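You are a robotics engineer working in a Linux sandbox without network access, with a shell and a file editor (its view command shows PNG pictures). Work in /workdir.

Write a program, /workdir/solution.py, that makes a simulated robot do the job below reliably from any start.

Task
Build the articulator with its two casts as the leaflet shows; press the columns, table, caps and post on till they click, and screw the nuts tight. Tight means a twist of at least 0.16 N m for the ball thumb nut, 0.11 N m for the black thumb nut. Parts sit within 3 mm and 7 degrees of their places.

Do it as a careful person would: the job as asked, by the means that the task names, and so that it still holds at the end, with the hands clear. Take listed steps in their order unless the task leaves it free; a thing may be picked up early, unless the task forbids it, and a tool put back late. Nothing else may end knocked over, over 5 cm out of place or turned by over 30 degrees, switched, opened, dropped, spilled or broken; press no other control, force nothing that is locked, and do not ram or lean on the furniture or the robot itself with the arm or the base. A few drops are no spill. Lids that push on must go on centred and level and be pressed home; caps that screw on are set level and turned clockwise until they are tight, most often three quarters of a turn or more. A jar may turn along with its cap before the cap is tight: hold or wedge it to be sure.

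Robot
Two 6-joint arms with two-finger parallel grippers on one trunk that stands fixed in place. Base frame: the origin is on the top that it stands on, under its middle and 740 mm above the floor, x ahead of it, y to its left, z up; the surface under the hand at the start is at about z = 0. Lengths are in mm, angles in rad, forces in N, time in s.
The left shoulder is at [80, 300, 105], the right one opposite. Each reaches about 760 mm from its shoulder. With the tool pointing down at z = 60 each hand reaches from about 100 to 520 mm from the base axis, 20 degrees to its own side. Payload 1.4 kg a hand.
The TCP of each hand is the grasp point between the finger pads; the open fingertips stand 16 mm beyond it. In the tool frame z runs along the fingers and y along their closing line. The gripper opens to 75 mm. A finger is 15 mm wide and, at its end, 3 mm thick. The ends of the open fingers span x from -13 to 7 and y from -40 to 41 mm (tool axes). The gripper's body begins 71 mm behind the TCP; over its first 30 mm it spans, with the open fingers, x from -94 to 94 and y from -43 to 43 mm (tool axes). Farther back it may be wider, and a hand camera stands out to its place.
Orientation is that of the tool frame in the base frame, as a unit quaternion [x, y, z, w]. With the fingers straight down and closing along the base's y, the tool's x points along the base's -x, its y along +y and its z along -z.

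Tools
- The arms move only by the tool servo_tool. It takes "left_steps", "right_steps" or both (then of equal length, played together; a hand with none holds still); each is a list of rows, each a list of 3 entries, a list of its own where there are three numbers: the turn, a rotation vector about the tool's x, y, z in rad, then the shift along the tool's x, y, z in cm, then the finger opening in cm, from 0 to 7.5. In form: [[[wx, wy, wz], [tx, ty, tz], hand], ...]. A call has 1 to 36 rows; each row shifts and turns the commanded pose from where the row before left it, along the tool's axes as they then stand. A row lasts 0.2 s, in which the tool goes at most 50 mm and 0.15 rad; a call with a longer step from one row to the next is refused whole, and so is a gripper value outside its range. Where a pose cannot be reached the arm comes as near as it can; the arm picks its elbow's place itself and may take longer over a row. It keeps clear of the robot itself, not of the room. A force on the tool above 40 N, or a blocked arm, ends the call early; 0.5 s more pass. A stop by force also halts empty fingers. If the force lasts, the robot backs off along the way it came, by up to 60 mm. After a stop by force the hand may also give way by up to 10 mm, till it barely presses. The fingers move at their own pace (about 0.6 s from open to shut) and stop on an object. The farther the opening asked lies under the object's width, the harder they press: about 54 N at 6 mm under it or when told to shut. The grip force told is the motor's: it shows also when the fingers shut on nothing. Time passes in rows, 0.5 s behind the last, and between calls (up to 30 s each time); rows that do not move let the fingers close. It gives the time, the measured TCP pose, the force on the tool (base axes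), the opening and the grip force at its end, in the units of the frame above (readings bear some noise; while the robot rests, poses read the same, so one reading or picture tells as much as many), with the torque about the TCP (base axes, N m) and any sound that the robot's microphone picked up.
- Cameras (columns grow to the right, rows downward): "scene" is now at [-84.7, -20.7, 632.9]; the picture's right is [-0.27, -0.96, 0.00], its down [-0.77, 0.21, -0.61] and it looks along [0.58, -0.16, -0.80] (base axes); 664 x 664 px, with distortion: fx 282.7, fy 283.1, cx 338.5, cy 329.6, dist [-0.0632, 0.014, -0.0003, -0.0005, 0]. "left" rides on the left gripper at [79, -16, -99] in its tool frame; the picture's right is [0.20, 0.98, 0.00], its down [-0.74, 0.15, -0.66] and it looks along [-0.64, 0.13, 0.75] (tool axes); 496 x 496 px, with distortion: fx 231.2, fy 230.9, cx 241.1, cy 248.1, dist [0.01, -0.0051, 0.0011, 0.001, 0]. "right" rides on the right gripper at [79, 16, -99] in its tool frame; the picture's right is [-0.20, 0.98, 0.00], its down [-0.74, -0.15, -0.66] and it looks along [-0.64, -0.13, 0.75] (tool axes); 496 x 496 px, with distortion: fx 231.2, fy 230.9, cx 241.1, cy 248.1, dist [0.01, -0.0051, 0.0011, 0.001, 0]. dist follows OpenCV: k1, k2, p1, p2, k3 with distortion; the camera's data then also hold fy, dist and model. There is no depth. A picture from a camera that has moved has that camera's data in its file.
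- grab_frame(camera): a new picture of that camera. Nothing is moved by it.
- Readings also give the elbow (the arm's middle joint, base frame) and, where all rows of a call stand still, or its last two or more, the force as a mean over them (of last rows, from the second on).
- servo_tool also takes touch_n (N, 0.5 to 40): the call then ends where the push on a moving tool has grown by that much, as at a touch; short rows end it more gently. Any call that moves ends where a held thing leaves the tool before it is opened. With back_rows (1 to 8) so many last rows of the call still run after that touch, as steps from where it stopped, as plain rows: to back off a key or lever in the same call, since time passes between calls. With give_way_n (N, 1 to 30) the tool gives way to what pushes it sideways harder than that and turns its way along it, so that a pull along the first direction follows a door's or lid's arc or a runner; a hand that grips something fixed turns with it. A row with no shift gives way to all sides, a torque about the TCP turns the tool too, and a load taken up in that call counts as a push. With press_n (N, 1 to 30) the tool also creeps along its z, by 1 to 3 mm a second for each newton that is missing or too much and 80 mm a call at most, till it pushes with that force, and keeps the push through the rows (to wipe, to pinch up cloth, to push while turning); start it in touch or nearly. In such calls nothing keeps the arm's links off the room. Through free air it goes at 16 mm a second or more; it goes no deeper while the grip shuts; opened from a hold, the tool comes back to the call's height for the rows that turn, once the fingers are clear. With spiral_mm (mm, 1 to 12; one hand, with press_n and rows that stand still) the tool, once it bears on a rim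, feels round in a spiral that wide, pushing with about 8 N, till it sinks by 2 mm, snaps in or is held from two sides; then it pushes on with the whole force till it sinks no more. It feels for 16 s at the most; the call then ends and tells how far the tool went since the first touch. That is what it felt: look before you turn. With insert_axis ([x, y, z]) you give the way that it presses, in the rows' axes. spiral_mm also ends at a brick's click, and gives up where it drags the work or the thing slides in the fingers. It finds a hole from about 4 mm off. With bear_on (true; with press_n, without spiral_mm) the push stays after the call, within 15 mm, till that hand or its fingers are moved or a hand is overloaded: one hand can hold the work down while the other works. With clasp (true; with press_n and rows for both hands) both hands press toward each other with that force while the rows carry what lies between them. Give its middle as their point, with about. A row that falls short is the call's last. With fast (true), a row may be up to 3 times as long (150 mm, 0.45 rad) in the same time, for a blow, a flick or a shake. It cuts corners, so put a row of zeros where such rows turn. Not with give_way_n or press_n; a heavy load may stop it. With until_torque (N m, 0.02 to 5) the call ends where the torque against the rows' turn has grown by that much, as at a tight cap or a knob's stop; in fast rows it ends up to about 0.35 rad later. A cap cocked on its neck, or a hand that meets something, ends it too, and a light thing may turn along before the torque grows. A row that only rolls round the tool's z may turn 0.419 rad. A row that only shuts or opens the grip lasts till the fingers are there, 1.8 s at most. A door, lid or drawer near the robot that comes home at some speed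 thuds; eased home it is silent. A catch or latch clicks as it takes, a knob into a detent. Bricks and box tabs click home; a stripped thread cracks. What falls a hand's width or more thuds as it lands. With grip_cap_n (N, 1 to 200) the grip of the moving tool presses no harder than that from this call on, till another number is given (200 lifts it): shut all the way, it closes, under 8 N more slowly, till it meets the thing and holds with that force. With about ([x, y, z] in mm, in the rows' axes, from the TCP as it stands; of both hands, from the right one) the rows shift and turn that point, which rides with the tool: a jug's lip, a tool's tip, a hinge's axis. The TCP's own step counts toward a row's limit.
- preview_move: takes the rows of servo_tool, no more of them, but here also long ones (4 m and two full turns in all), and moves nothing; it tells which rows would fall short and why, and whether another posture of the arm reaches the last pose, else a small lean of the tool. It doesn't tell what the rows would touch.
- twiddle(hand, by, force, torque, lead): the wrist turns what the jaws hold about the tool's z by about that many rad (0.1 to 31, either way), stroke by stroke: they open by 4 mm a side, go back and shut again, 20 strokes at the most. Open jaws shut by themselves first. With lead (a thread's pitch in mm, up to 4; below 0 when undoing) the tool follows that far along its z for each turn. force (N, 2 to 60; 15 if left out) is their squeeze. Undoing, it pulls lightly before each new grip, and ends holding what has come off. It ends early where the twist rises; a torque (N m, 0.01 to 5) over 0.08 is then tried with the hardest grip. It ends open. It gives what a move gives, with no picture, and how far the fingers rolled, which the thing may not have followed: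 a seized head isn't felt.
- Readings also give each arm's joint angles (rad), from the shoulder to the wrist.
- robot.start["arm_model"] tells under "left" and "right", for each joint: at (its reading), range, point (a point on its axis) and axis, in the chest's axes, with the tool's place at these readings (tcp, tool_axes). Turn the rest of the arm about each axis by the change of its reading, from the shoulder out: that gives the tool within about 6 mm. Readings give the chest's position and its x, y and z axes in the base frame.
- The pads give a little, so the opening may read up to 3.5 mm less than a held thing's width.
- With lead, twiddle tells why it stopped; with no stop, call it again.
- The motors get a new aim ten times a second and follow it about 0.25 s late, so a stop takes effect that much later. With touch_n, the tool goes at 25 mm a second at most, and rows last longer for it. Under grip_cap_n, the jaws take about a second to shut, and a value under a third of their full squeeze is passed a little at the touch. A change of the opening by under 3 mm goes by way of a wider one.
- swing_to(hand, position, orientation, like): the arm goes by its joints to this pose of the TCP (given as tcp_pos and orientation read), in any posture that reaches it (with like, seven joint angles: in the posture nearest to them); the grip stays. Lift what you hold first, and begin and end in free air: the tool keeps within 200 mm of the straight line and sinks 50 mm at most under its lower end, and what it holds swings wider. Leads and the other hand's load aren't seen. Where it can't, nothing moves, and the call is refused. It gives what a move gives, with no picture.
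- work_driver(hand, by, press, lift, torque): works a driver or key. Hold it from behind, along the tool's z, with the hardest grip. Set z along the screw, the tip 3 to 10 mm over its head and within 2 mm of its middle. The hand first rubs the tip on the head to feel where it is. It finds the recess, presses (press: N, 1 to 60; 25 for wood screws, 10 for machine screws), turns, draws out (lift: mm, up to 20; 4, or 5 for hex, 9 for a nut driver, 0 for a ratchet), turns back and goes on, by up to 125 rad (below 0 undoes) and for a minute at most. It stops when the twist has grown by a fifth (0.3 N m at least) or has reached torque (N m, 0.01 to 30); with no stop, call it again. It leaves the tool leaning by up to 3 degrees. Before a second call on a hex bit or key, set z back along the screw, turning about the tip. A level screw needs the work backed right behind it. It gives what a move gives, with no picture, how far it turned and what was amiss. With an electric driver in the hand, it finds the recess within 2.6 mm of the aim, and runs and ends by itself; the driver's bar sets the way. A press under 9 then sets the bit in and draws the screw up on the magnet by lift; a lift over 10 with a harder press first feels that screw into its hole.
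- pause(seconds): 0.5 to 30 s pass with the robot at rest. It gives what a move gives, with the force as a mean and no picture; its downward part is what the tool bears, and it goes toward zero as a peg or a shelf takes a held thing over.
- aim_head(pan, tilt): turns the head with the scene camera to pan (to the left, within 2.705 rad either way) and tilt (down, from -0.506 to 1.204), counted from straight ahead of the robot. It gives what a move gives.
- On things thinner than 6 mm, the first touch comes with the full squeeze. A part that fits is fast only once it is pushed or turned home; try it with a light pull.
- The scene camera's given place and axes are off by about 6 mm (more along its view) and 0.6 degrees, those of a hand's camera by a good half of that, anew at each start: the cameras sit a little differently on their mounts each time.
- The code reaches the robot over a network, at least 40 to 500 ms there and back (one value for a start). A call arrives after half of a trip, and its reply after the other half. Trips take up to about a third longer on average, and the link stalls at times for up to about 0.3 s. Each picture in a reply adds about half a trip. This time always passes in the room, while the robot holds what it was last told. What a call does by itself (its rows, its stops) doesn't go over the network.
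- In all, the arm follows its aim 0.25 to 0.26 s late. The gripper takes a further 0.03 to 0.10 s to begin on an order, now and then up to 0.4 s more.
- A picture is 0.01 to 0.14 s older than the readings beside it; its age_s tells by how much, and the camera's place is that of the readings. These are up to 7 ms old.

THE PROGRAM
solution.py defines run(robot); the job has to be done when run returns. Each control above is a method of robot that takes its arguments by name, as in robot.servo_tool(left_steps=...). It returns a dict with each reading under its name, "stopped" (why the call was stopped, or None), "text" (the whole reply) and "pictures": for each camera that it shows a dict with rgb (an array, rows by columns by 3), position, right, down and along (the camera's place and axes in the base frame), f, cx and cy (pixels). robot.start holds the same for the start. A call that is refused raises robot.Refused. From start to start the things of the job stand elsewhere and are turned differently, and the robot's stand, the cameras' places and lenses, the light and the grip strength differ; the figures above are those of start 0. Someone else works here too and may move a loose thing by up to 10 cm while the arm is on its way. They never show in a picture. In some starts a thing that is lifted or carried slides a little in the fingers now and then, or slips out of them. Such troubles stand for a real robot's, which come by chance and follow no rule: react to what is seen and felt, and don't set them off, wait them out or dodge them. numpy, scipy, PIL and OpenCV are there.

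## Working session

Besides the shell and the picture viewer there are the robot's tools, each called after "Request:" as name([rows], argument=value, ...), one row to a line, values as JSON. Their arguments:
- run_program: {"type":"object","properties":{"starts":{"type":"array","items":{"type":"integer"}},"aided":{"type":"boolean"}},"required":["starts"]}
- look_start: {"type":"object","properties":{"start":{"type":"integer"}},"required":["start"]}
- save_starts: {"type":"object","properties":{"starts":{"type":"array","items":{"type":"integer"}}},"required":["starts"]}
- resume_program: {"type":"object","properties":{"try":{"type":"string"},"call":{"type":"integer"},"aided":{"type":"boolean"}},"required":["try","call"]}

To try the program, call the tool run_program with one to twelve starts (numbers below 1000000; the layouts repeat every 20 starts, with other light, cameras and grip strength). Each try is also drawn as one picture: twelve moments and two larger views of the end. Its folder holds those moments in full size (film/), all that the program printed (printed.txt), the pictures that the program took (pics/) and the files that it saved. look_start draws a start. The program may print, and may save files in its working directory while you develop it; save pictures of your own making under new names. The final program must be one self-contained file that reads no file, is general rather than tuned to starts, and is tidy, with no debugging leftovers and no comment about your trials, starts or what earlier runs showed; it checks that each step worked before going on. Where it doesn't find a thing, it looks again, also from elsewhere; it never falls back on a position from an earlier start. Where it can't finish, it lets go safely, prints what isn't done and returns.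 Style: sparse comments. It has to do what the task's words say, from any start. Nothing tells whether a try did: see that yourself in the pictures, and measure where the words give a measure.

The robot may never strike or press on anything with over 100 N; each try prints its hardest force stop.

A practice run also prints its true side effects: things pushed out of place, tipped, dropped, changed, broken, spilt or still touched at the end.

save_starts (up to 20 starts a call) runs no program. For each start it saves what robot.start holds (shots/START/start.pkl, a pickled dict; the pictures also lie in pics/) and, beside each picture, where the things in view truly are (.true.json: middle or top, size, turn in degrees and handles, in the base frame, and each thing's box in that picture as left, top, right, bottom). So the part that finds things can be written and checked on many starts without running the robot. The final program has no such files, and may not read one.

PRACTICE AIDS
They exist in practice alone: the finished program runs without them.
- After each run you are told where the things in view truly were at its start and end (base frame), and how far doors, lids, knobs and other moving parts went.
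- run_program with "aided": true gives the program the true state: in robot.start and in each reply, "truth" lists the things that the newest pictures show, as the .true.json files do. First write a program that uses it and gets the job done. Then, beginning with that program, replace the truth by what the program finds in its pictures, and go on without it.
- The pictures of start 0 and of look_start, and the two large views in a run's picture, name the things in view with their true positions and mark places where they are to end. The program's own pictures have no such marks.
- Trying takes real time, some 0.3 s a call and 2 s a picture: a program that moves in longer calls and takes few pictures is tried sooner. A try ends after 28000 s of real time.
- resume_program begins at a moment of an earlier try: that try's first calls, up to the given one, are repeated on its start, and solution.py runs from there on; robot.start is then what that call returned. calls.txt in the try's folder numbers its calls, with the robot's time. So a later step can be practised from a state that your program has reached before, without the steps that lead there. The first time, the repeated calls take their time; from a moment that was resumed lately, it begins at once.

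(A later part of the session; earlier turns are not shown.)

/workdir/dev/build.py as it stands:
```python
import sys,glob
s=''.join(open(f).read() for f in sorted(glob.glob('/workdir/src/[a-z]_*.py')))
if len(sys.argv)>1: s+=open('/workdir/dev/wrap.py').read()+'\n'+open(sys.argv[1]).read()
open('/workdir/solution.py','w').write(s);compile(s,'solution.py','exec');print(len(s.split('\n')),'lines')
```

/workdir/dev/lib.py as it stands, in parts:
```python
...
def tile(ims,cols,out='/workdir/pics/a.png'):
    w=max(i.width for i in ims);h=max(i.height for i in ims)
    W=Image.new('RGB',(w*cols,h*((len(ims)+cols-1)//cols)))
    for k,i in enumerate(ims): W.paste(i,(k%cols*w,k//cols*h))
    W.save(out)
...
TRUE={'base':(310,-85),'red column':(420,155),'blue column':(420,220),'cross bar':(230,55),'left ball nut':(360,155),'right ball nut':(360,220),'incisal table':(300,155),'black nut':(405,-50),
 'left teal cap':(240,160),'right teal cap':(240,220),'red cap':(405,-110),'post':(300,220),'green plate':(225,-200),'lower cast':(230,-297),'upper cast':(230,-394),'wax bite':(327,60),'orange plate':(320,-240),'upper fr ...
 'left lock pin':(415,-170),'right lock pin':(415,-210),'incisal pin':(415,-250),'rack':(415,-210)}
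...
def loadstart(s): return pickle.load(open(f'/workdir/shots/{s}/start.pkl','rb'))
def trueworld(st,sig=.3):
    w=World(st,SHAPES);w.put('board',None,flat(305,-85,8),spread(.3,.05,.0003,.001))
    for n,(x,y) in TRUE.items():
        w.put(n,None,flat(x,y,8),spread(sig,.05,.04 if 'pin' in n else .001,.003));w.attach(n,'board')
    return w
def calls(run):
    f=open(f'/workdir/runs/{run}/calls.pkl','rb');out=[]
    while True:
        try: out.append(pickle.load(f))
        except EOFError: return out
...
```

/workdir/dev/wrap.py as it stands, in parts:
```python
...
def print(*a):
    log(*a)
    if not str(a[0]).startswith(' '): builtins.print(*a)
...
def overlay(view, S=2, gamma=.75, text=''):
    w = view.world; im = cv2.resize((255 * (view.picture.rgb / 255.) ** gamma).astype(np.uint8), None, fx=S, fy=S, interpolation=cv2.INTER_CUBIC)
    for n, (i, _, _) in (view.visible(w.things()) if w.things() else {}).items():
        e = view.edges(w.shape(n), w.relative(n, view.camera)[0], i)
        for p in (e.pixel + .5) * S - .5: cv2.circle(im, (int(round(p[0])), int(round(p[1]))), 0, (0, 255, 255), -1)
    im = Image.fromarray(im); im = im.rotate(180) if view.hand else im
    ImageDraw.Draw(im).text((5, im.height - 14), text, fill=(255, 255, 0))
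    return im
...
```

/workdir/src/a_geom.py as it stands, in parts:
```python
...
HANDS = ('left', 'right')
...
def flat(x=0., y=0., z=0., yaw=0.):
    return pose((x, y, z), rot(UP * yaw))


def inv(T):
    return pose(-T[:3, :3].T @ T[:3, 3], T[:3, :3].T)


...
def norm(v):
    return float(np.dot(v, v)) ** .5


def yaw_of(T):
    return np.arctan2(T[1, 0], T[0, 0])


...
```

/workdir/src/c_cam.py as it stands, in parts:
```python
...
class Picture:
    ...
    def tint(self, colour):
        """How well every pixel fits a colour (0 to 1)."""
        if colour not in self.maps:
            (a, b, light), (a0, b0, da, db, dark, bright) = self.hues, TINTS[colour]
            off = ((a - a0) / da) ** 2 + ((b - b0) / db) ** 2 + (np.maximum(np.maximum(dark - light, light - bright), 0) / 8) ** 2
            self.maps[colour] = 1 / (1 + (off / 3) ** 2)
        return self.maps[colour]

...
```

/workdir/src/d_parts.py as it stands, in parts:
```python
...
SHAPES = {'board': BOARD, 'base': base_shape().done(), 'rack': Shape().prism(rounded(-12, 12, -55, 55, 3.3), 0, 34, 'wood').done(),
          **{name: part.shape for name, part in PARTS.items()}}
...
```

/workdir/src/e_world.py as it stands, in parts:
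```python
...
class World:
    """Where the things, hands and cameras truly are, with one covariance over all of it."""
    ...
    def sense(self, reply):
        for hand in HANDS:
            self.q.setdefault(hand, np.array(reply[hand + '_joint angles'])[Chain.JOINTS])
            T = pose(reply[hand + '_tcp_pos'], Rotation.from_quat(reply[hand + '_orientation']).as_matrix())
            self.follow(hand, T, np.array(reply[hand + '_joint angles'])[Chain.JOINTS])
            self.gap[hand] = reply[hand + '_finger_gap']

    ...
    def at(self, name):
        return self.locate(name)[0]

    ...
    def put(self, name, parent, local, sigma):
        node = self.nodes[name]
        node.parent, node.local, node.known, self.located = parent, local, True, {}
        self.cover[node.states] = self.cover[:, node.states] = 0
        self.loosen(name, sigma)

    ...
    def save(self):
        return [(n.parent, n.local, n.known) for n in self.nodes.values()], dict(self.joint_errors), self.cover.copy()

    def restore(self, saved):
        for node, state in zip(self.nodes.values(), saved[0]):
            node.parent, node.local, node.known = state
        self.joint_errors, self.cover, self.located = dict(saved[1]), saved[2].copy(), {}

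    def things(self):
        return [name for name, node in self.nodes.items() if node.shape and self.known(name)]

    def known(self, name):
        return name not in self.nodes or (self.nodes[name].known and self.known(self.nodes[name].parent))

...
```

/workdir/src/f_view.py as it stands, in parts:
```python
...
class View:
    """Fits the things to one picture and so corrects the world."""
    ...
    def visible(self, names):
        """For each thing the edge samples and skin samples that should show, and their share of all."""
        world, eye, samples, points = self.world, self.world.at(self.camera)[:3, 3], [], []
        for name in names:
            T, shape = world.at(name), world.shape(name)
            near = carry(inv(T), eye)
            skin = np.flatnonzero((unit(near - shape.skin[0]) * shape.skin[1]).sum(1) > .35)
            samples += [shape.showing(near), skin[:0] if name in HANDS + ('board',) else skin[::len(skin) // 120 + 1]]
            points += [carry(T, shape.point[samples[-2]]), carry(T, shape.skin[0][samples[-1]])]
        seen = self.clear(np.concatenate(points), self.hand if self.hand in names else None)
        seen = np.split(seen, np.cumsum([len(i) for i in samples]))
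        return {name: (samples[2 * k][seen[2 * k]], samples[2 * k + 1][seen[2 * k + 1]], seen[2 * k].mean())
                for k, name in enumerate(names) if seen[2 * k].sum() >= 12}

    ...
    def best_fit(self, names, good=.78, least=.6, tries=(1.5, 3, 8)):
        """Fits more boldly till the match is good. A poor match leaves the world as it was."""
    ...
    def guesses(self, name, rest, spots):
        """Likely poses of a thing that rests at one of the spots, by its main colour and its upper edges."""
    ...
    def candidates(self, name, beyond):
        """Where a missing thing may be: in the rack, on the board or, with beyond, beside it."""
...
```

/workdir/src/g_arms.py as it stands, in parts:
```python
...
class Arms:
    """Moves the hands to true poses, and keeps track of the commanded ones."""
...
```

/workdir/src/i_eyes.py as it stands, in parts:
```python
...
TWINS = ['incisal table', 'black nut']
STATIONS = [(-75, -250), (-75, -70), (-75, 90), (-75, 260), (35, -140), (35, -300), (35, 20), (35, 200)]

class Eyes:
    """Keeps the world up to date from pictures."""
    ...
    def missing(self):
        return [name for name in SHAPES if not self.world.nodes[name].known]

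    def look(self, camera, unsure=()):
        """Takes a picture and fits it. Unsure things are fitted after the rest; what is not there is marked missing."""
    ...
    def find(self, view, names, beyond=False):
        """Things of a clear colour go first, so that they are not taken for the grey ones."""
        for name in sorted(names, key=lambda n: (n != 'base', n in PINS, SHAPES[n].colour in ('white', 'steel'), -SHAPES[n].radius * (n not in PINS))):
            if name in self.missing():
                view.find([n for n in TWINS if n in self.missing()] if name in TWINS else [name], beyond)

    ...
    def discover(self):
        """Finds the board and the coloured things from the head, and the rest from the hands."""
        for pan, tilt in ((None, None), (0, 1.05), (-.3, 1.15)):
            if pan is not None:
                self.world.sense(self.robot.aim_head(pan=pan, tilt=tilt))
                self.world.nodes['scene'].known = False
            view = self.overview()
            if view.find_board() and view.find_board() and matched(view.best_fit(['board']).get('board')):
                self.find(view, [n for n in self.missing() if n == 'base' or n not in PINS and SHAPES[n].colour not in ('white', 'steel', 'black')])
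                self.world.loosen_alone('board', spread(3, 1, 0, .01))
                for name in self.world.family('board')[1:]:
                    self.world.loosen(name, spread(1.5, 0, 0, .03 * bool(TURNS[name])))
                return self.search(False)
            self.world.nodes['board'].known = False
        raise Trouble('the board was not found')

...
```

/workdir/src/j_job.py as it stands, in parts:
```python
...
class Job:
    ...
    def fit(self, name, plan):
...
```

View /workdir/pics/leaflet.png

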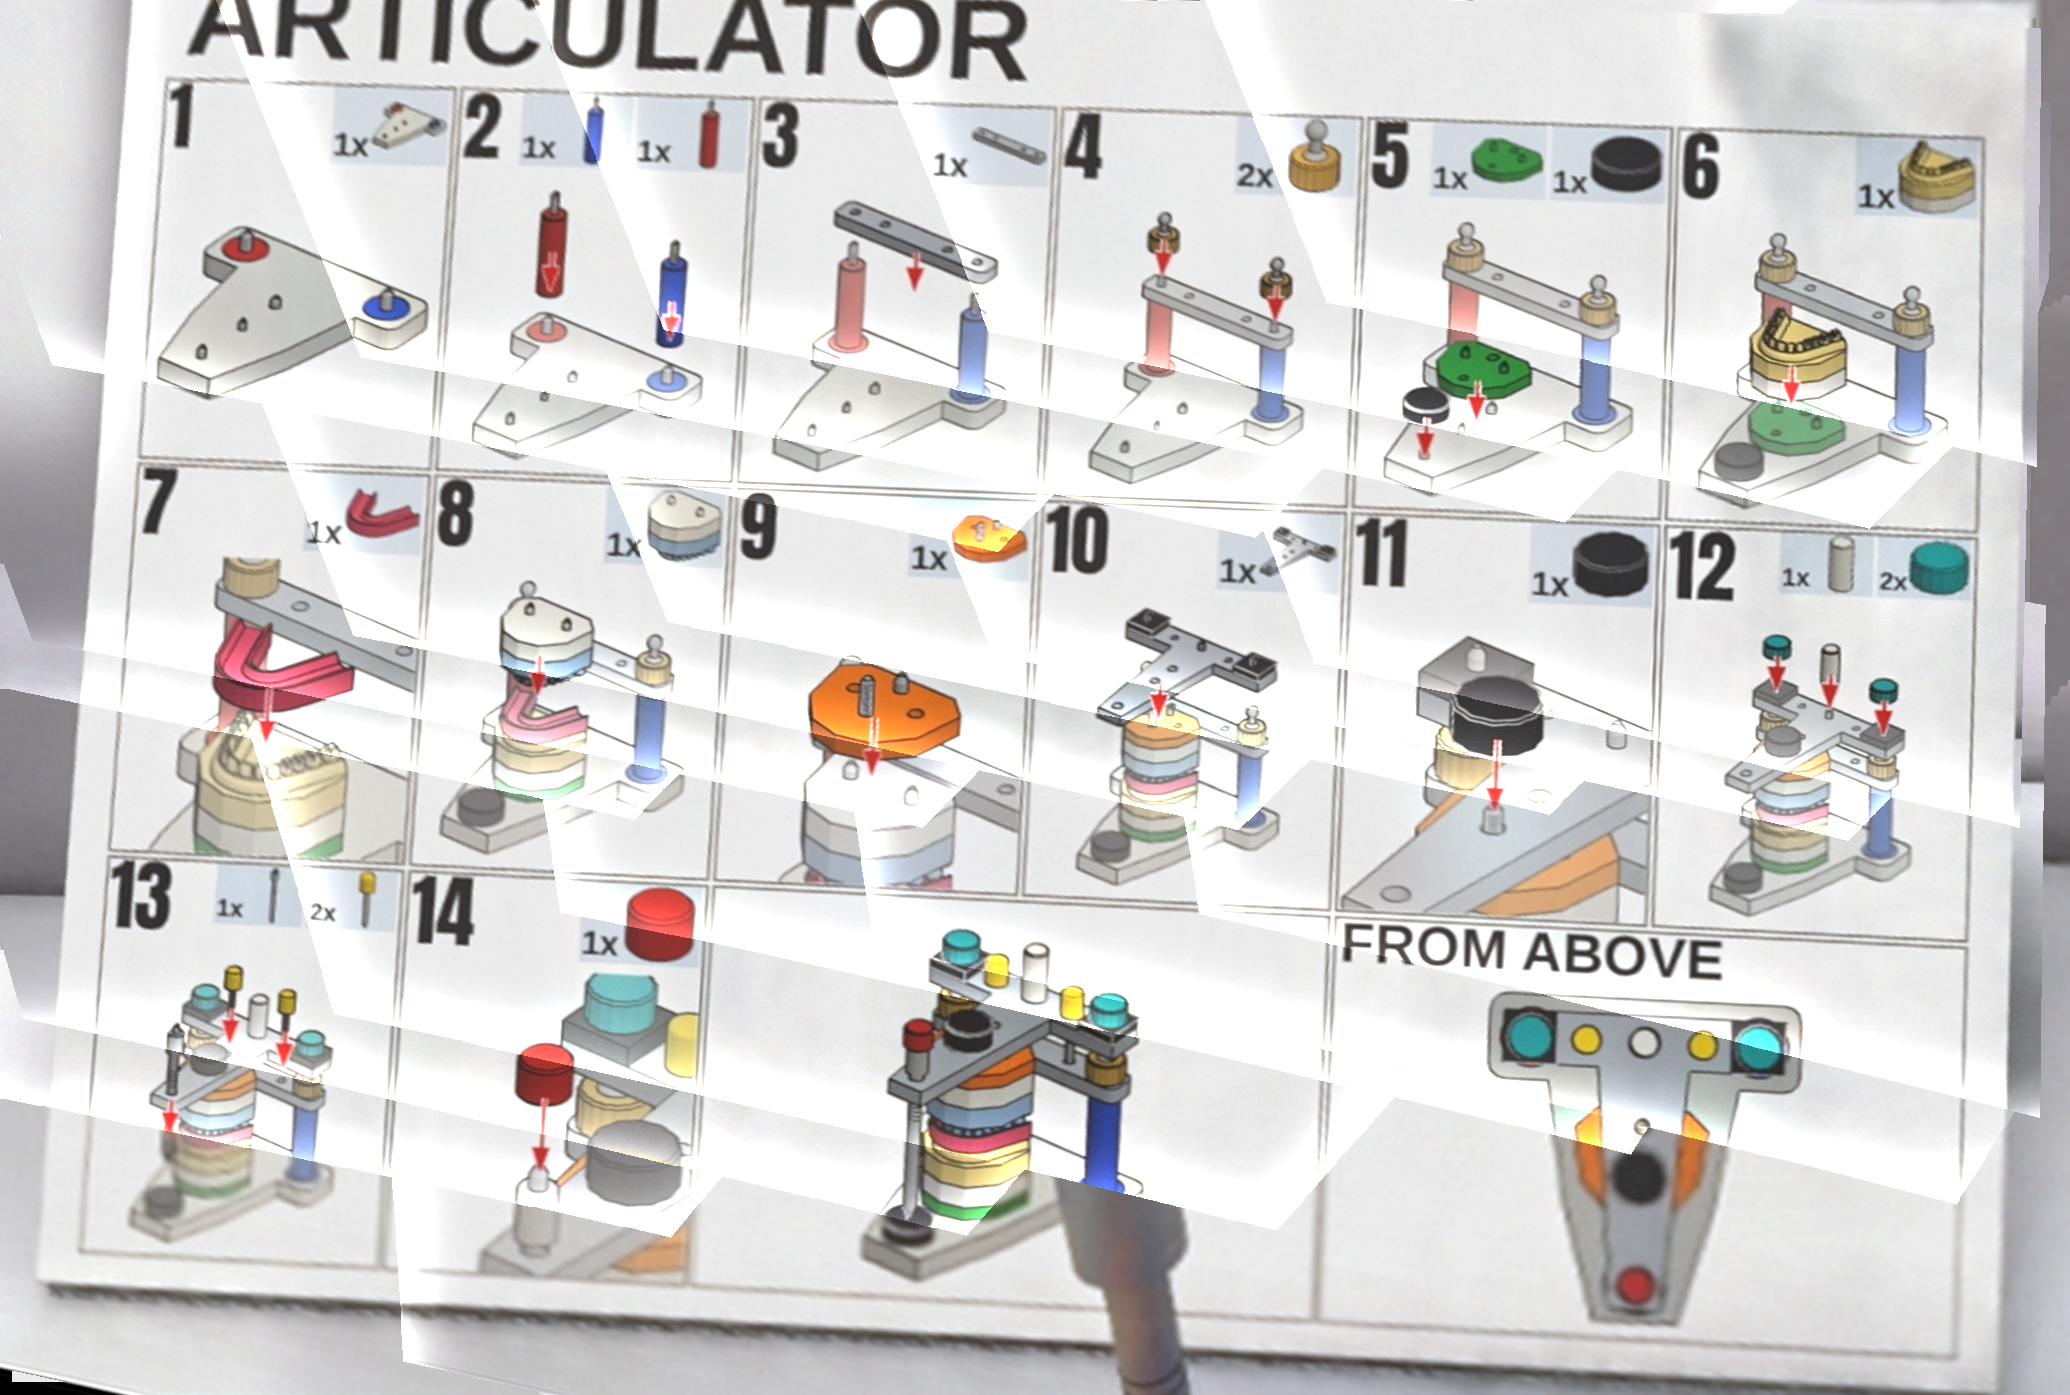

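```bash
cd /workdir; python3 - <<'E'
s=open('src/f_view.py').read()
s=s.replace("""        world, eye, samples, points = self.world, self.world.at(self.camera)[:3, 3], [], []
""","""        world, eye, samples, points = self.world, self.world.at(self.camera)[:3, 3], [], [np.empty((0, 3))]
""")
open('src/f_view.py','w').write(s)
E
cat > dev/t10.py <<'E'
from lib import *
# replays discover() on a logged run as far as its pictures go
for run in sys.argv[1:]:
    C=calls(run);st=C[0];w=World(st,SHAPES)
    for h in HANDS: View(w,h,st['pictures'][h]).best_fit([h])
    for name,k,r in C[1:]:
        if name!='grab_frame': w.sense(r)
        else: pic=r
    class R:
        def grab_frame(s,camera): return pic
    A=Arms(R(),w);E=Eyes(R(),w,A);E.search=lambda *a:None;A.park=lambda *a:None
    t=time.time();E.discover()
    B=flat(305,-85,8)@inv(w.at('board'))
    print(run,round(time.time()-t),w.at('board')[:3,3].round(),{n:int(min(norm((B@w.at(n))[:2,3]-TRUE[m]) for m in TRUE if m.split()[-2:]==n.split()[-2:])) for n in w.things() if n!='board'},E.missing())
E
cd dev; python3 t10.py 012_start0 012_start1 012_start2 012_start5 012_start6 012_start8
```

```text
012_start0 9 [313. -91.   8.] {'base': 0, 'rack': 1, 'red column': 1, 'blue column': 2, 'left ball nut': 1, 'right ball nut': 1, 'green plate': 1, 'lower cast': 0, 'wax bite': 1, 'orange plate': 1, 'left teal cap': 0, 'right teal cap': 0, 'red cap': 1} ['cross bar', 'incisal table', 'upper cast', 'upper frame', 'black nut', 'post', 'incisal pin', 'left lock pin', 'right lock pin']
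012_start1 8 [302. -83.   8.] {'base': 0, 'rack': 2, 'red column': 0, 'blue column': 0, 'left ball nut': 0, 'right ball nut': 0, 'green plate': 1, 'lower cast': 2, 'wax bite': 0, 'orange plate': 1, 'left teal cap': 1, 'right teal cap': 1, 'red cap': 1} ['cross bar', 'incisal table', 'upper cast', 'upper frame', 'black nut', 'post', 'incisal pin', 'left lock pin', 'right lock pin']
012_start2 10 [308. -83.   8.] {'base': 4, 'rack': 7, 'red column': 2, 'blue column': 2, 'left ball nut': 2, 'right ball nut': 2, 'green plate': 6, 'lower cast': 8, 'wax bite': 1, 'orange plate': 7, 'left teal cap': 1, 'right teal cap': 0, 'red cap': 5} ['cross bar', 'incisal table', 'upper cast', 'upper frame', 'black nut', 'post', 'incisal pin', 'left lock pin', 'right lock pin']
012_start5 9 [307. -87.   8.] {'base': 4, 'rack': 4, 'red column': 2, 'blue column': 2, 'left ball nut': 2, 'right ball nut': 1, 'green plate': 5, 'lower cast': 5, 'wax bite': 3, 'orange plate': 5, 'left teal cap': 1, 'right teal cap': 1, 'red cap': 4} ['cross bar', 'incisal table', 'upper cast', 'upper frame', 'black nut', 'post', 'incisal pin', 'left lock pin', 'right lock pin']
012_start6 9 [309. -82.   8.] {'base': 0, 'rack': 1, 'red column': 1, 'blue column': 0, 'left ball nut': 0, 'right ball nut': 1, 'green plate': 1, 'lower cast': 1, 'wax bite': 0, 'orange plate': 0, 'left teal cap': 0, 'right teal cap': 0, 'red cap': 0} ['cross bar', 'incisal table', 'upper cast', 'upper frame', 'black nut', 'post', 'incisal pin', 'left lock pin', 'right lock pin']
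012_start8 9 [305. -84.   8.] {'base': 1, 'rack': 1, 'red column': 0, 'blue column': 0, 'left ball nut': 0, 'right ball nut': 0, 'green plate': 1, 'lower cast': 1, 'wax bite': 1, 'orange plate': 1, 'left teal cap': 1, 'right teal cap': 1, 'red cap': 0} ['cross bar', 'incisal table', 'upper cast', 'upper frame', 'black nut', 'post', 'incisal pin', 'left lock pin', 'right lock pin']
```

```bash
cd /workdir; cat > dev/t11.py <<'E'
from lib import *
GREY=['cross bar', 'incisal table', 'upper cast', 'upper frame', 'black nut', 'post', 'incisal pin', 'left lock pin', 'right lock pin']
for s in eval(sys.argv[1]):
    st=loadstart(s);w=trueworld(st,1.)
    for n in GREY: w.nodes[n].known=False
    class R:
        def grab_frame(s,camera): return st
    A=Arms(R(),w);E=Eyes(R(),w,A);t=time.time()
    for h in HANDS:
        v=E.look(h);E.find(v,E.missing())
    B=flat(305,-85,8)@inv(w.at('board'))
    print(s,round(time.time()-t),{n:int(min(norm((B@w.at(n))[:2,3]-TRUE[m]) for m in TRUE if m.split()[-2:]==n.split()[-2:])) for n in GREY if w.known(n)},[n for n in E.missing() if n not in GREY])
E
cd dev; python3 t11.py "range(6)"; cd ..; python3 dev/build.py dev/m4.py; python3 dev/sim.py 1; python3 dev/sim.py 6
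```

```text
0 14 {'upper frame': 0, 'black nut': 0, 'incisal pin': 0, 'left lock pin': 0, 'right lock pin': 0} []
1 11 {'incisal table': 479, 'black nut': 0, 'incisal pin': 0, 'left lock pin': 0, 'right lock pin': 0} []
2 12 {'upper frame': 0, 'black nut': 0, 'incisal pin': 0, 'left lock pin': 0} []
3 11 {'upper frame': 0, 'black nut': 0, 'incisal pin': 0, 'left lock pin': 0, 'right lock pin': 0} []
4 9 {'incisal table': 479, 'black nut': 0, 'incisal pin': 0, 'left lock pin': 0, 'right lock pin': 0} []
5 12 {'upper frame': 0, 'black nut': 0, 'incisal pin': 0, 'left lock pin': 0, 'right lock pin': 0} []
1729 lines
red column
blue column
cross bar
left ball nut
left ball nut
cpu 15 sim 257
green plate
incisal table
lower cast
wax bite
upper cast
orange plate
cpu 10 sim 111
```

```bash
cd /workdir/dev; cat >> t11.py <<'E'
    print('   ',{n:np.round(v.matches[n],2).tolist() for n in GREY if w.known(n) and n in v.matches}, (B@w.at('incisal table'))[:2,3])
    ims=globals().setdefault('ims',[]);ims.append(overlay(v).crop((100,0,900,600)))
tile(ims,2)
E
python3 t11.py "[0,1]"
```

```text
0 11 {'upper frame': 0, 'black nut': 0, 'incisal pin': 0, 'left lock pin': 0, 'right lock pin': 0} []
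    {'upper frame': [0.97, 1191.58, 0.85, 0.93], 'black nut': [0.8, 236.99, 0.84, 1.0], 'incisal pin': [0.91, 237.24, 0.68, 0.7], 'left lock pin': [0.88, 88.88, 0.94, 0.53], 'right lock pin': [0.92, 79.53, 0.9, 0.45]} [299.97 155.14]
1 12 {'incisal table': 479, 'black nut': 0, 'incisal pin': 0, 'left lock pin': 0, 'right lock pin': 0} []
    {'incisal table': [0.7, 151.54, 0.7, 0.92], 'black nut': [0.78, 229.4, 0.74, 1.0], 'incisal pin': [0.76, 226.85, 0.69, 0.71], 'left lock pin': [0.85, 85.14, 0.92, 0.52], 'right lock pin': [0.85, 70.94, 0.97, 0.41]} [ 431.44 -305.75]
```

View /workdir/pics/a.png

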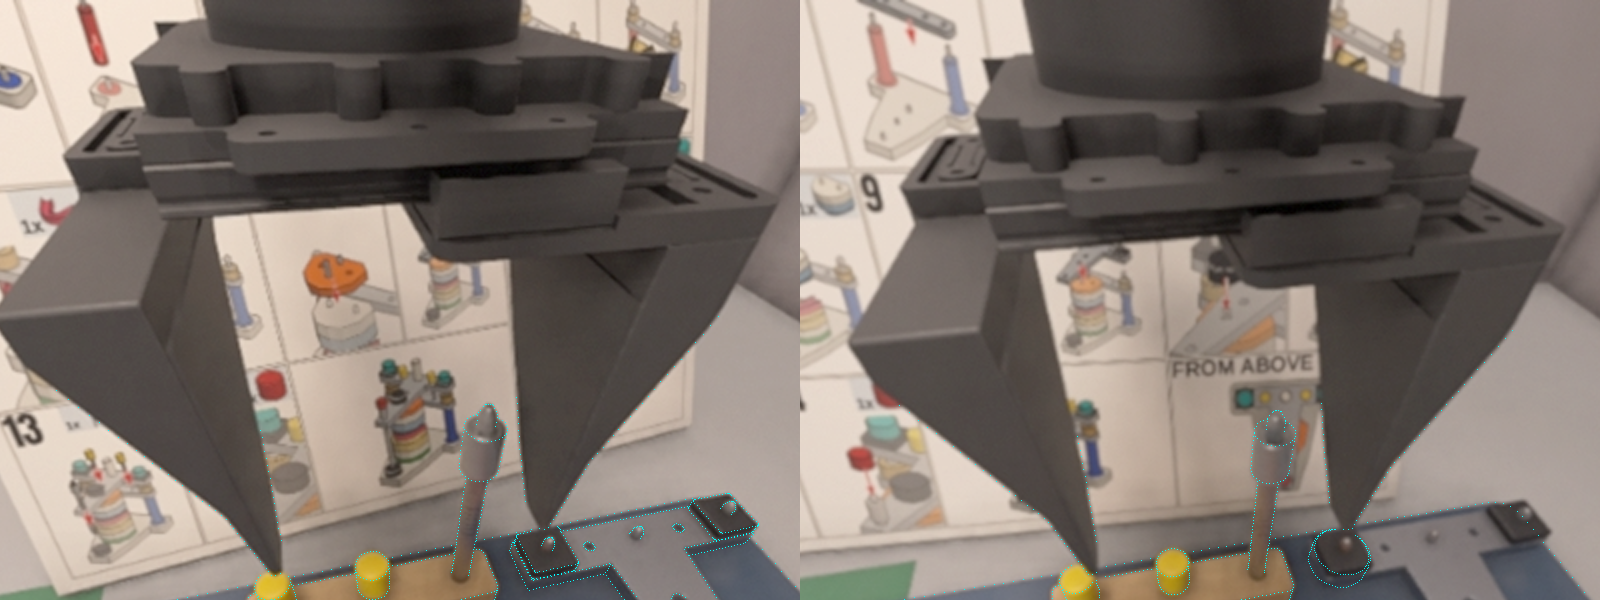

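```bash
cd /workdir/dev; cat > t12.py <<'E'
from lib import *
GREY=['cross bar', 'incisal table', 'upper cast', 'upper frame', 'black nut', 'post', 'incisal pin', 'left lock pin', 'right lock pin']
ims=[]
for s in eval(sys.argv[1]):
    st=loadstart(s);w=trueworld(st,1.)
    for n in GREY: w.nodes[n].known=False
    class R:
        def grab_frame(s,camera): return st
    A=Arms(R(),w);E=Eyes(R(),w,A);t=time.time()
    v=E.look('right');n='upper frame'
    spots = np.array(list(product(range(-148, 149, 4), range(-348, 349, 4), (0.,))))
    g=sorted(v.guesses(n,np.eye(4),spots),key=lambda g:-g[0])
    print(s,[(round(float(a),2),(T[:2,3]+(305,-85)).round().tolist(),round(np.degrees(yaw_of(T)))) for a,T in g[:4]])
    b=w.save()
    for p,l,sg in list(v.candidates(n,False)):
        w.put(n,p,l,sg);m=v.fit([n]).get(n);print('   ',l[:2,3]+(305,-85),np.round(m,2) if m else None);w.restore(b)
    ims.append(Image.fromarray((255*v.picture.tint('steel').reshape(496,496)).astype(np.uint8)).rotate(180))
tile(ims,4)
E
python3 t12.py "[0,1,4,7]"
```

```text
0 [(0.42, [429.0, -359.0], 0), (0.41, [432.0, -363.0], -1), (0.4, [433.0, -359.0], 0), (0.38, [433.0, -363.0], 0)]
    [ 428.72 -358.6 ] [   0.98 1191.76    0.89    0.93]
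    [ 431.85 -364.82] [   0.97 1190.43    0.87    0.93]
    [ 429.61 -355.48] [   0.97 1193.06    0.89    0.93]
    [ 427.84 -325.91] [  0.36 645.     0.75   0.62]
1 [(0.39, [429.0, -359.0], 0), (0.37, [432.0, -363.0], -1), (0.37, [433.0, -359.0], 0), (0.36, [433.0, -363.0], 0)]
    [ 428.72 -358.6 ] [   0.97 1151.08    0.8     0.93]
    [ 431.85 -364.82] [   0.96 1150.91    0.82    0.93]
    [ 467.58 -278.3 ] [  0.3  644.45   0.79   0.71]
    [ 453.21 -357.05] [  0.38 931.16   0.76   0.82]
4 [(0.37, [432.0, -363.0], -1), (0.37, [429.0, -359.0], 0), (0.36, [428.0, -363.0], -1), (0.35, [429.0, -363.0], 0)]
    [ 432.46 -363.32] [   0.98 1189.83    0.73    0.93]
    [ 429.21 -357.05] [   0.97 1190.7     0.76    0.93]
    [ 431.15 -366.29] [   0.98 1185.76    0.75    0.92]
    [ 441.   -330.23] [  0.28 675.96   0.78   0.7 ]
7 [(0.4, [429.0, -359.0], 0), (0.39, [432.0, -363.0], -1), (0.39, [428.0, -363.0], -1), (0.38, [433.0, -359.0], 0)]
    [ 428.72 -358.6 ] [   0.98 1209.36    0.81    0.94]
    [ 431.85 -364.82] [   0.98 1207.37    0.8     0.94]
    [ 471.58 -278.3 ] [  0.45 597.61   0.86   0.69]
    [ 437.21 -357.05] [   0.98 1207.24    0.81    0.94]
```

View /workdir/pics/a.png

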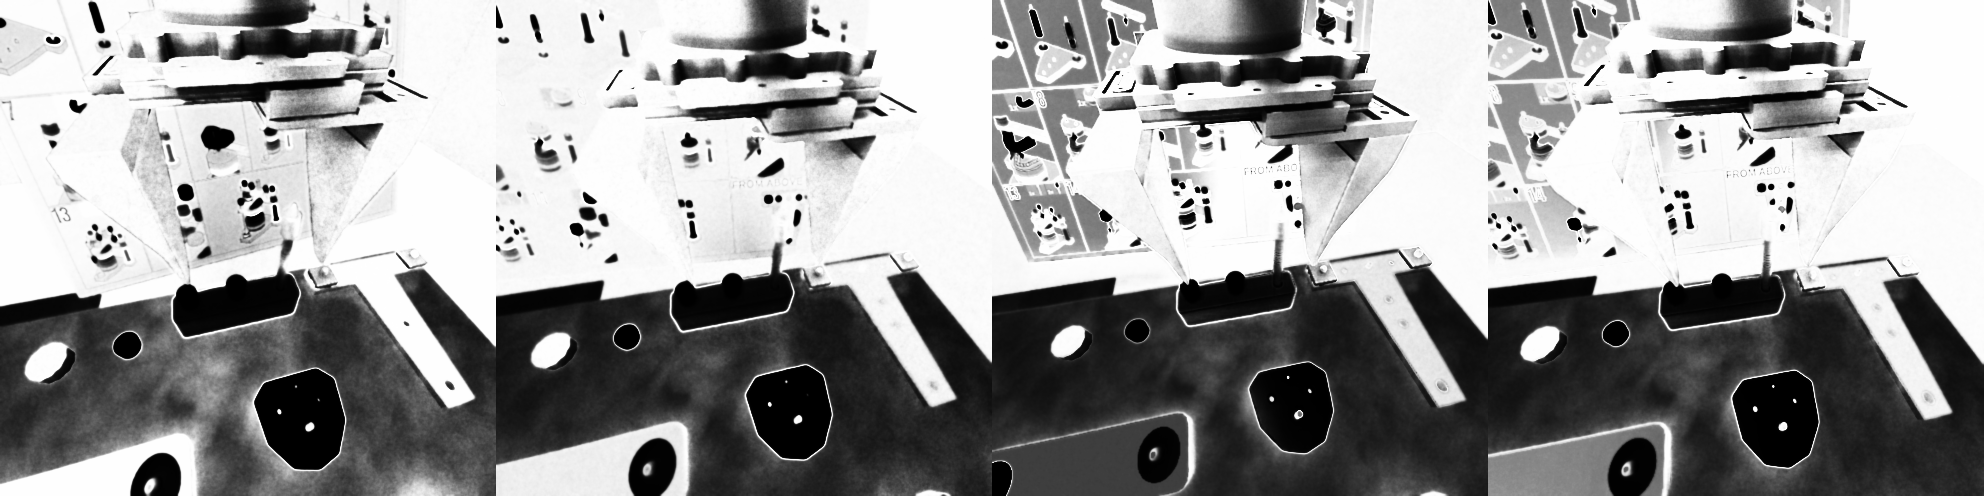

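```bash
cd /workdir; python3 - <<'E'
s=open('src/i_eyes.py').read()
s=s.replace("SHAPES[n].colour in ('white', 'steel'), -SHAPES","SHAPES[n].colour in GREYS, -SHAPES").replace("SHAPES[n].colour not in ('white', 'steel', 'black')","SHAPES[n].colour not in GREYS")
s=s.replace("STATIONS = ","GREYS = ('white', 'steel', 'black')\nSTATIONS = ")
open('src/i_eyes.py','w').write(s)
E
python3 dev/build.py dev/m4.py; cd dev; python3 t11.py "[1,4]"
```

```text
1730 lines
1 12 {'upper frame': 0, 'black nut': 0, 'incisal pin': 0, 'left lock pin': 0, 'right lock pin': 0} []
    {'upper frame': [0.97, 1151.12, 0.82, 0.93], 'black nut': [0.78, 228.9, 0.74, 1.0], 'incisal pin': [0.82, 226.42, 0.69, 0.71], 'left lock pin': [0.84, 85.06, 0.92, 0.53], 'right lock pin': [0.83, 70.86, 0.97, 0.41]} [299.95 155.06]
4 9 {'upper frame': 0, 'black nut': 0, 'incisal pin': 0, 'left lock pin': 0, 'right lock pin': 0} []
    {'upper frame': [0.97, 1192.25, 0.73, 0.93], 'black nut': [0.85, 202.57, 0.76, 1.0], 'incisal pin': [0.94, 220.96, 0.7, 0.7], 'left lock pin': [0.93, 84.45, 0.94, 0.53], 'right lock pin': [0.98, 72.14, 0.89, 0.44]} [299.92 155.13]
```

Request:
run_program(starts=[0,1,2,5,6,8])

```text
start 0: the program ran to its end; ended at 311 s after 115 calls; force stops 0; side effects: ar nut0 is still touched; picture: runs/013_start0/film.png
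truly, at the start (base frame, mm): cross bar middle [230.0, 55.0, 13.0], turned -90.0 degrees; green mounting plate middle [225.0, -200.0, 16.0], turned -90.0 degrees; yellow lower cast middle [230.0, -297.0, 28.0], turned -90.0 degrees; pink wax bite middle [327.0, 60.0, 14.0], turned -90.0 degrees; orange mounting plate middle [320.0, -240.0, 22.0], turned -90.0 degrees; upper frame middle [371.0, -360.0, 21.0], turned -90.0 degrees; yellow lock pin middle [415.0, -170.0, 37.0], turned -90.0 degrees; yellow lock pin middle [415.0, -210.0, 37.0], turned -90.0 degrees; incisal pin middle [415.0, -250.0, 73.0], turned -90.0 degrees; red column middle [420.0, 155.0, 51.0], turned -90.0 degrees; blue column middle [420.0, 220.0, 51.0], turned -90.0 degrees; ball thumb nut middle [360.0, 155.0, 24.0], turned -90.0 degrees; ball thumb nut middle [360.0, 220.0, 24.0], turned -90.0 degrees; incisal table middle [300.0, 155.0, 14.0], turned -90.0 degrees; black thumb nut middle [405.0, -50.0, 15.0], turned -90.0 degrees; teal condyle cap middle [240.0, 160.0, 14.0], turned -90.0 degrees
truly, at the end (base frame, mm): cross bar middle [310.0, -84.0, 99.0], turned -90.0 degrees; green mounting plate middle [225.0, -200.0, 16.0], turned -90.0 degrees; yellow lower cast middle [230.0, -297.0, 28.0], turned -90.0 degrees; pink wax bite middle [327.0, 60.0, 14.0], turned -90.0 degrees; blue upper cast middle [230.0, -394.0, 32.0], turned -90.0 degrees; orange mounting plate middle [320.0, -240.0, 22.0], turned -90.0 degrees; upper frame middle [372.0, -360.0, 21.0], turned -90.0 degrees; yellow lock pin middle [415.0, -170.0, 37.0], turned -90.0 degrees; yellow lock pin middle [415.0, -210.0, 37.0], turned -90.0 degrees; incisal pin middle [415.0, -250.0, 73.0], turned -90.0 degrees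; red column middle [311.0, -30.0, 69.0], turned 2.0 degrees; blue column middle [310.0, -140.0, 69.0], turned -135.0 degrees; ball thumb nut middle [309.0, -27.0, 164.0], turned 2.0 degrees; ball thumb nut middle [360.0, 220.0, 24.0], turned -90.0 degrees; incisal table middle [300.0, 155.0, 14.0], turned -90.0 degrees; black thumb nut middle [405.0, -50.0, 15.0], turned -90.0 degrees
red column
blue column
cross bar
left ball nut
left ball nut

start 1: the program ran to its end; ended at 361 s after 171 calls; force stops 0; side effects: none; picture: runs/013_start1/film.png
truly, at the start (base frame, mm): cross bar middle [230.0, 55.0, 13.0], turned -90.0 degrees; green mounting plate middle [225.0, -200.0, 16.0], turned -90.0 degrees; yellow lower cast middle [230.0, -297.0, 28.0], turned -90.0 degrees; pink wax bite middle [327.0, 60.0, 14.0], turned -90.0 degrees; blue upper cast middle [230.0, -394.0, 32.0], turned -90.0 degrees; orange mounting plate middle [320.0, -240.0, 22.0], turned -90.0 degrees; upper frame middle [371.0, -360.0, 21.0], turned -90.0 degrees; yellow lock pin middle [415.0, -170.0, 37.0], turned -90.0 degrees; yellow lock pin middle [415.0, -210.0, 37.0], turned -90.0 degrees; incisal pin middle [416.0, -248.0, 73.0], turned -90.0 degrees; red column middle [420.0, 155.0, 51.0], turned -90.0 degrees; blue column middle [420.0, 220.0, 51.0], turned -90.0 degrees; ball thumb nut middle [360.0, 155.0, 24.0], turned -90.0 degrees; ball thumb nut middle [360.0, 220.0, 24.0], turned -90.0 degrees; incisal table middle [300.0, 155.0, 14.0], turned -90.0 degrees; black thumb nut middle [405.0, -50.0, 15.0], turned -90.0 degrees
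truly, at the end (base frame, mm): cross bar middle [309.0, -84.0, 99.0], turned -89.0 degrees; green mounting plate middle [225.0, -200.0, 16.0], turned -90.0 degrees; yellow lower cast middle [230.0, -297.0, 28.0], turned -90.0 degrees; pink wax bite middle [327.0, 60.0, 14.0], turned -90.0 degrees; blue upper cast middle [230.0, -394.0, 32.0], turned -90.0 degrees; orange mounting plate middle [320.0, -240.0, 22.0], turned -90.0 degrees; upper frame middle [371.0, -360.0, 21.0], turned -90.0 degrees; yellow lock pin middle [415.0, -170.0, 37.0], turned -90.0 degrees; yellow lock pin middle [415.0, -210.0, 37.0], turned -90.0 degrees; incisal pin middle [416.0, -248.0, 73.0], turned -90.0 degrees; red column middle [310.0, -30.0, 69.0], turned 153.0 degrees; blue column middle [310.0, -139.0, 69.0], turned -150.0 degrees; ball thumb nut middle [310.0, -30.0, 122.0], turned -107.0 degrees; ball thumb nut middle [360.0, 220.0, 24.0], turned -90.0 degrees; incisal table middle [300.0, 155.0, 14.0], turned -90.0 degrees; black thumb nut middle [405.0, -50.0, 15.0], turned -90.0 degrees
red column
blue column
cross bar
left ball nut
left ball nut

start 2: the program ran to its end; ended at 315 s after 111 calls; force stops 0; side effects: ar nut1 is still touched; picture: runs/013_start2/film.png
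truly, at the start (base frame, mm): cross bar middle [230.0, 55.0, 13.0], turned -90.0 degrees; green mounting plate middle [225.0, -200.0, 16.0], turned -90.0 degrees; yellow lower cast middle [230.0, -297.0, 28.0], turned -90.0 degrees; pink wax bite middle [327.0, 60.0, 14.0], turned -90.0 degrees; blue upper cast middle [230.0, -394.0, 32.0], turned -90.0 degrees; orange mounting plate middle [320.0, -240.0, 22.0], turned -90.0 degrees; upper frame middle [372.0, -360.0, 21.0], turned -90.0 degrees; yellow lock pin middle [415.0, -170.0, 37.0], turned -90.0 degrees; yellow lock pin middle [415.0, -210.0, 37.0], turned -90.0 degrees; incisal pin middle [416.0, -248.0, 73.0], turned -90.0 degrees; red column middle [420.0, 155.0, 51.0], turned -90.0 degrees; blue column middle [420.0, 220.0, 51.0], turned -90.0 degrees; ball thumb nut middle [360.0, 155.0, 24.0], turned -90.0 degrees; ball thumb nut middle [360.0, 220.0, 24.0], turned -90.0 degrees; incisal table middle [300.0, 155.0, 14.0], turned -90.0 degrees; black thumb nut middle [405.0, -50.0, 15.0], turned -90.0 degrees
truly, at the end (base frame, mm): cross bar middle [310.0, -84.0, 99.0], turned -90.0 degrees; green mounting plate middle [225.0, -200.0, 16.0], turned -90.0 degrees; yellow lower cast middle [230.0, -297.0, 28.0], turned -90.0 degrees; pink wax bite middle [327.0, 60.0, 14.0], turned -90.0 degrees; blue upper cast middle [230.0, -394.0, 32.0], turned -90.0 degrees; orange mounting plate middle [320.0, -240.0, 22.0], turned -90.0 degrees; upper frame middle [371.0, -360.0, 21.0], turned -90.0 degrees; yellow lock pin middle [415.0, -170.0, 37.0], turned -90.0 degrees; yellow lock pin middle [415.0, -210.0, 37.0], turned -90.0 degrees; incisal pin middle [416.0, -248.0, 73.0], turned -90.0 degrees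; red column middle [310.0, -30.0, 69.0], turned -59.0 degrees; blue column middle [310.0, -140.0, 69.0], turned -150.0 degrees; ball thumb nut middle [360.0, 155.0, 24.0], turned -90.0 degrees; ball thumb nut middle [305.0, -34.0, 166.0], turned -67.0 degrees; incisal table middle [300.0, 155.0, 14.0], turned -90.0 degrees; black thumb nut middle [405.0, -50.0, 15.0], turned -90.0 degrees
red column
blue column
cross bar
left ball nut
left ball nut

start 5: the program ran to its end; ended at 212 s after 102 calls; force stops 0; side effects: none; picture: runs/013_start5/film.png
truly, at the start (base frame, mm): cross bar middle [230.0, 55.0, 13.0], turned -90.0 degrees; green mounting plate middle [225.0, -200.0, 16.0], turned -90.0 degrees; yellow lower cast middle [230.0, -297.0, 28.0], turned -90.0 degrees; pink wax bite middle [327.0, 60.0, 14.0], turned -90.0 degrees; orange mounting plate middle [320.0, -240.0, 22.0], turned -90.0 degrees; upper frame middle [371.0, -360.0, 21.0], turned -90.0 degrees; yellow lock pin middle [415.0, -170.0, 37.0], turned -90.0 degrees; yellow lock pin middle [415.0, -210.0, 37.0], turned -90.0 degrees; incisal pin middle [415.0, -250.0, 73.0], turned -90.0 degrees; red column middle [420.0, 155.0, 51.0], turned -90.0 degrees; blue column middle [420.0, 220.0, 51.0], turned -90.0 degrees; ball thumb nut middle [360.0, 155.0, 24.0], turned -90.0 degrees; ball thumb nut middle [360.0, 220.0, 24.0], turned -90.0 degrees; incisal table middle [300.0, 155.0, 14.0], turned -90.0 degrees; black thumb nut middle [405.0, -50.0, 15.0], turned -90.0 degrees; teal condyle cap middle [240.0, 160.0, 14.0], turned -90.0 degrees
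truly, at the end (base frame, mm): cross bar middle [302.0, -86.0, 105.0], turned -90.0 degrees; green mounting plate middle [225.0, -200.0, 16.0], turned -90.0 degrees; yellow lower cast middle [230.0, -297.0, 28.0], turned -90.0 degrees; pink wax bite middle [327.0, 60.0, 14.0], turned -90.0 degrees; blue upper cast middle [230.0, -394.0, 32.0], turned -90.0 degrees; orange mounting plate middle [320.0, -240.0, 22.0], turned -90.0 degrees; upper frame middle [372.0, -360.0, 21.0], turned -90.0 degrees; yellow lock pin middle [415.0, -170.0, 37.0], turned -90.0 degrees; yellow lock pin middle [415.0, -210.0, 37.0], turned -90.0 degrees; incisal pin middle [415.0, -250.0, 73.0], turned -90.0 degrees; red column middle [310.0, -30.0, 69.0], turned -75.0 degrees; blue column middle [310.0, -140.0, 69.0], turned -150.0 degrees; ball thumb nut middle [360.0, 155.0, 24.0], turned -90.0 degrees; ball thumb nut middle [360.0, 220.0, 24.0], turned -90.0 degrees; incisal table middle [300.0, 155.0, 14.0], turned -90.0 degrees; black thumb nut middle [405.0, -50.0, 15.0], turned -90.0 degrees
red column
blue column
cross bar
cross bar
the cross bar slipped out of the right hand
cross bar
the cross bar is not where it was
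cross bar
the cross bar is not where it was
cross bar
Traceback (most recent call last):
  File "solution.py", line 1726, in run
    job.work(list(PARTS)[:4] if START < 6 else list(PARTS)[5:11])
    ~~~~~~~~^^^^^^^^^^^^^^^^^^^^^^^^^^^^^^^^^^^^^^^^^^^^^^^^^^^^^
  File "solution.py", line 1592, in work
    self.add(name)
    ~~~~~~~~^^^^^^
  File "solution.py", line 1675, in add
    if self.tries[name] > 4: raise RuntimeError('too many tries')
                             ^^^^^^^^^^^^^^^^^^^^^^^^^^^^^^^^^^^^
RuntimeError: too many tries

start 6: the program ran to its end; ended at 320 s after 169 calls; force stops 0; side effects: none; picture: runs/013_start6/film.png
truly, at the start (base frame, mm): cross bar middle [230.0, 55.0, 13.0], turned -90.0 degrees; green mounting plate middle [225.0, -200.0, 16.0], turned -90.0 degrees; yellow lower cast middle [230.0, -297.0, 28.0], turned -90.0 degrees; pink wax bite middle [327.0, 60.0, 14.0], turned -90.0 degrees; blue upper cast middle [230.0, -394.0, 32.0], turned -90.0 degrees; orange mounting plate middle [320.0, -240.0, 22.0], turned -90.0 degrees; upper frame middle [372.0, -360.0, 21.0], turned -90.0 degrees; yellow lock pin middle [415.0, -170.0, 37.0], turned -90.0 degrees; yellow lock pin middle [415.0, -210.0, 37.0], turned -90.0 degrees; incisal pin middle [417.0, -248.0, 73.0], turned -86.0 degrees; red column middle [420.0, 155.0, 51.0], turned -90.0 degrees; blue column middle [420.0, 220.0, 51.0], turned -90.0 degrees; ball thumb nut middle [360.0, 155.0, 24.0], turned -90.0 degrees; ball thumb nut middle [360.0, 220.0, 24.0], turned -90.0 degrees; incisal table middle [300.0, 155.0, 14.0], turned -90.0 degrees; black thumb nut middle [405.0, -50.0, 15.0], turned -90.0 degrees
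truly, at the end (base frame, mm): cross bar middle [230.0, 55.0, 13.0], turned -90.0 degrees; green mounting plate middle [250.0, -85.0, 34.0], turned -90.0 degrees; yellow lower cast middle [217.0, -200.0, 37.0], turned -121.0 degrees; pink wax bite middle [327.0, 60.0, 14.0], turned -90.0 degrees; blue upper cast middle [230.0, -394.0, 32.0], turned -90.0 degrees; orange mounting plate middle [320.0, -240.0, 22.0], turned -90.0 degrees; upper frame middle [371.0, -360.0, 21.0], turned -90.0 degrees; yellow lock pin middle [415.0, -170.0, 37.0], turned -90.0 degrees; yellow lock pin middle [415.0, -210.0, 37.0], turned -90.0 degrees; incisal pin middle [417.0, -248.0, 73.0], turned -86.0 degrees; red column middle [420.0, 155.0, 51.0], turned -90.0 degrees; blue column middle [420.0, 220.0, 51.0], turned -90.0 degrees; ball thumb nut middle [360.0, 155.0, 24.0], turned -90.0 degrees; ball thumb nut middle [360.0, 220.0, 24.0], turned -90.0 degrees; incisal table middle [192.0, -85.0, 32.0], turned 165.0 degrees; black thumb nut middle [405.0, -50.0, 15.0], turned -90.0 degrees
green plate
incisal table
lower cast
the lower cast slipped out of the right hand
lower cast
the lower cast is not where it was
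not found: lower cast
not found: lower cast

start 8: the program ran to its end; ended at 265 s after 151 calls; force stops 0; side effects: none; picture: runs/013_start8/film.png
truly, at the start (base frame, mm): cross bar middle [230.0, 55.0, 13.0], turned -90.0 degrees; green mounting plate middle [225.0, -200.0, 16.0], turned -90.0 degrees; yellow lower cast middle [230.0, -297.0, 28.0], turned -90.0 degrees; pink wax bite middle [327.0, 60.0, 14.0], turned -90.0 degrees; orange mounting plate middle [320.0, -240.0, 22.0], turned -90.0 degrees; upper frame middle [371.0, -360.0, 21.0], turned -90.0 degrees; yellow lock pin middle [415.0, -170.0, 37.0], turned -90.0 degrees; yellow lock pin middle [415.0, -210.0, 37.0], turned -90.0 degrees; incisal pin middle [415.0, -253.0, 73.0], turned -87.0 degrees; red column middle [420.0, 155.0, 51.0], turned -90.0 degrees; blue column middle [420.0, 220.0, 51.0], turned -90.0 degrees; ball thumb nut middle [360.0, 155.0, 24.0], turned -90.0 degrees; ball thumb nut middle [360.0, 220.0, 24.0], turned -90.0 degrees; incisal table middle [300.0, 155.0, 14.0], turned -90.0 degrees; black thumb nut middle [405.0, -50.0, 15.0], turned -90.0 degrees; teal condyle cap middle [240.0, 160.0, 14.0], turned -90.0 degrees
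truly, at the end (base frame, mm): cross bar middle [230.0, 55.0, 13.0], turned -90.0 degrees; green mounting plate middle [250.0, -85.0, 34.0], turned -90.0 degrees; yellow lower cast middle [249.0, -84.0, 55.0], turned -90.0 degrees; pink wax bite middle [250.0, -84.0, 77.0], turned -90.0 degrees; blue upper cast middle [248.0, -84.0, 102.0], turned -90.0 degrees; orange mounting plate middle [248.0, -84.0, 132.0], turned -90.0 degrees; upper frame middle [371.0, -360.0, 21.0], turned -90.0 degrees; yellow lock pin middle [415.0, -170.0, 37.0], turned -90.0 degrees; yellow lock pin middle [415.0, -210.0, 37.0], turned -90.0 degrees; incisal pin middle [415.0, -252.0, 73.0], turned -88.0 degrees; red column middle [420.0, 155.0, 51.0], turned -90.0 degrees; blue column middle [420.0, 220.0, 51.0], turned -90.0 degrees; ball thumb nut middle [360.0, 155.0, 24.0], turned -90.0 degrees; ball thumb nut middle [360.0, 220.0, 24.0], turned -90.0 degrees; incisal table middle [192.0, -85.0, 32.0], turned -135.0 degrees; black thumb nut middle [405.0, -50.0, 15.0], turned -90.0 degrees
green plate
incisal table
incisal table
lower cast
wax bite
upper cast
orange plate
```

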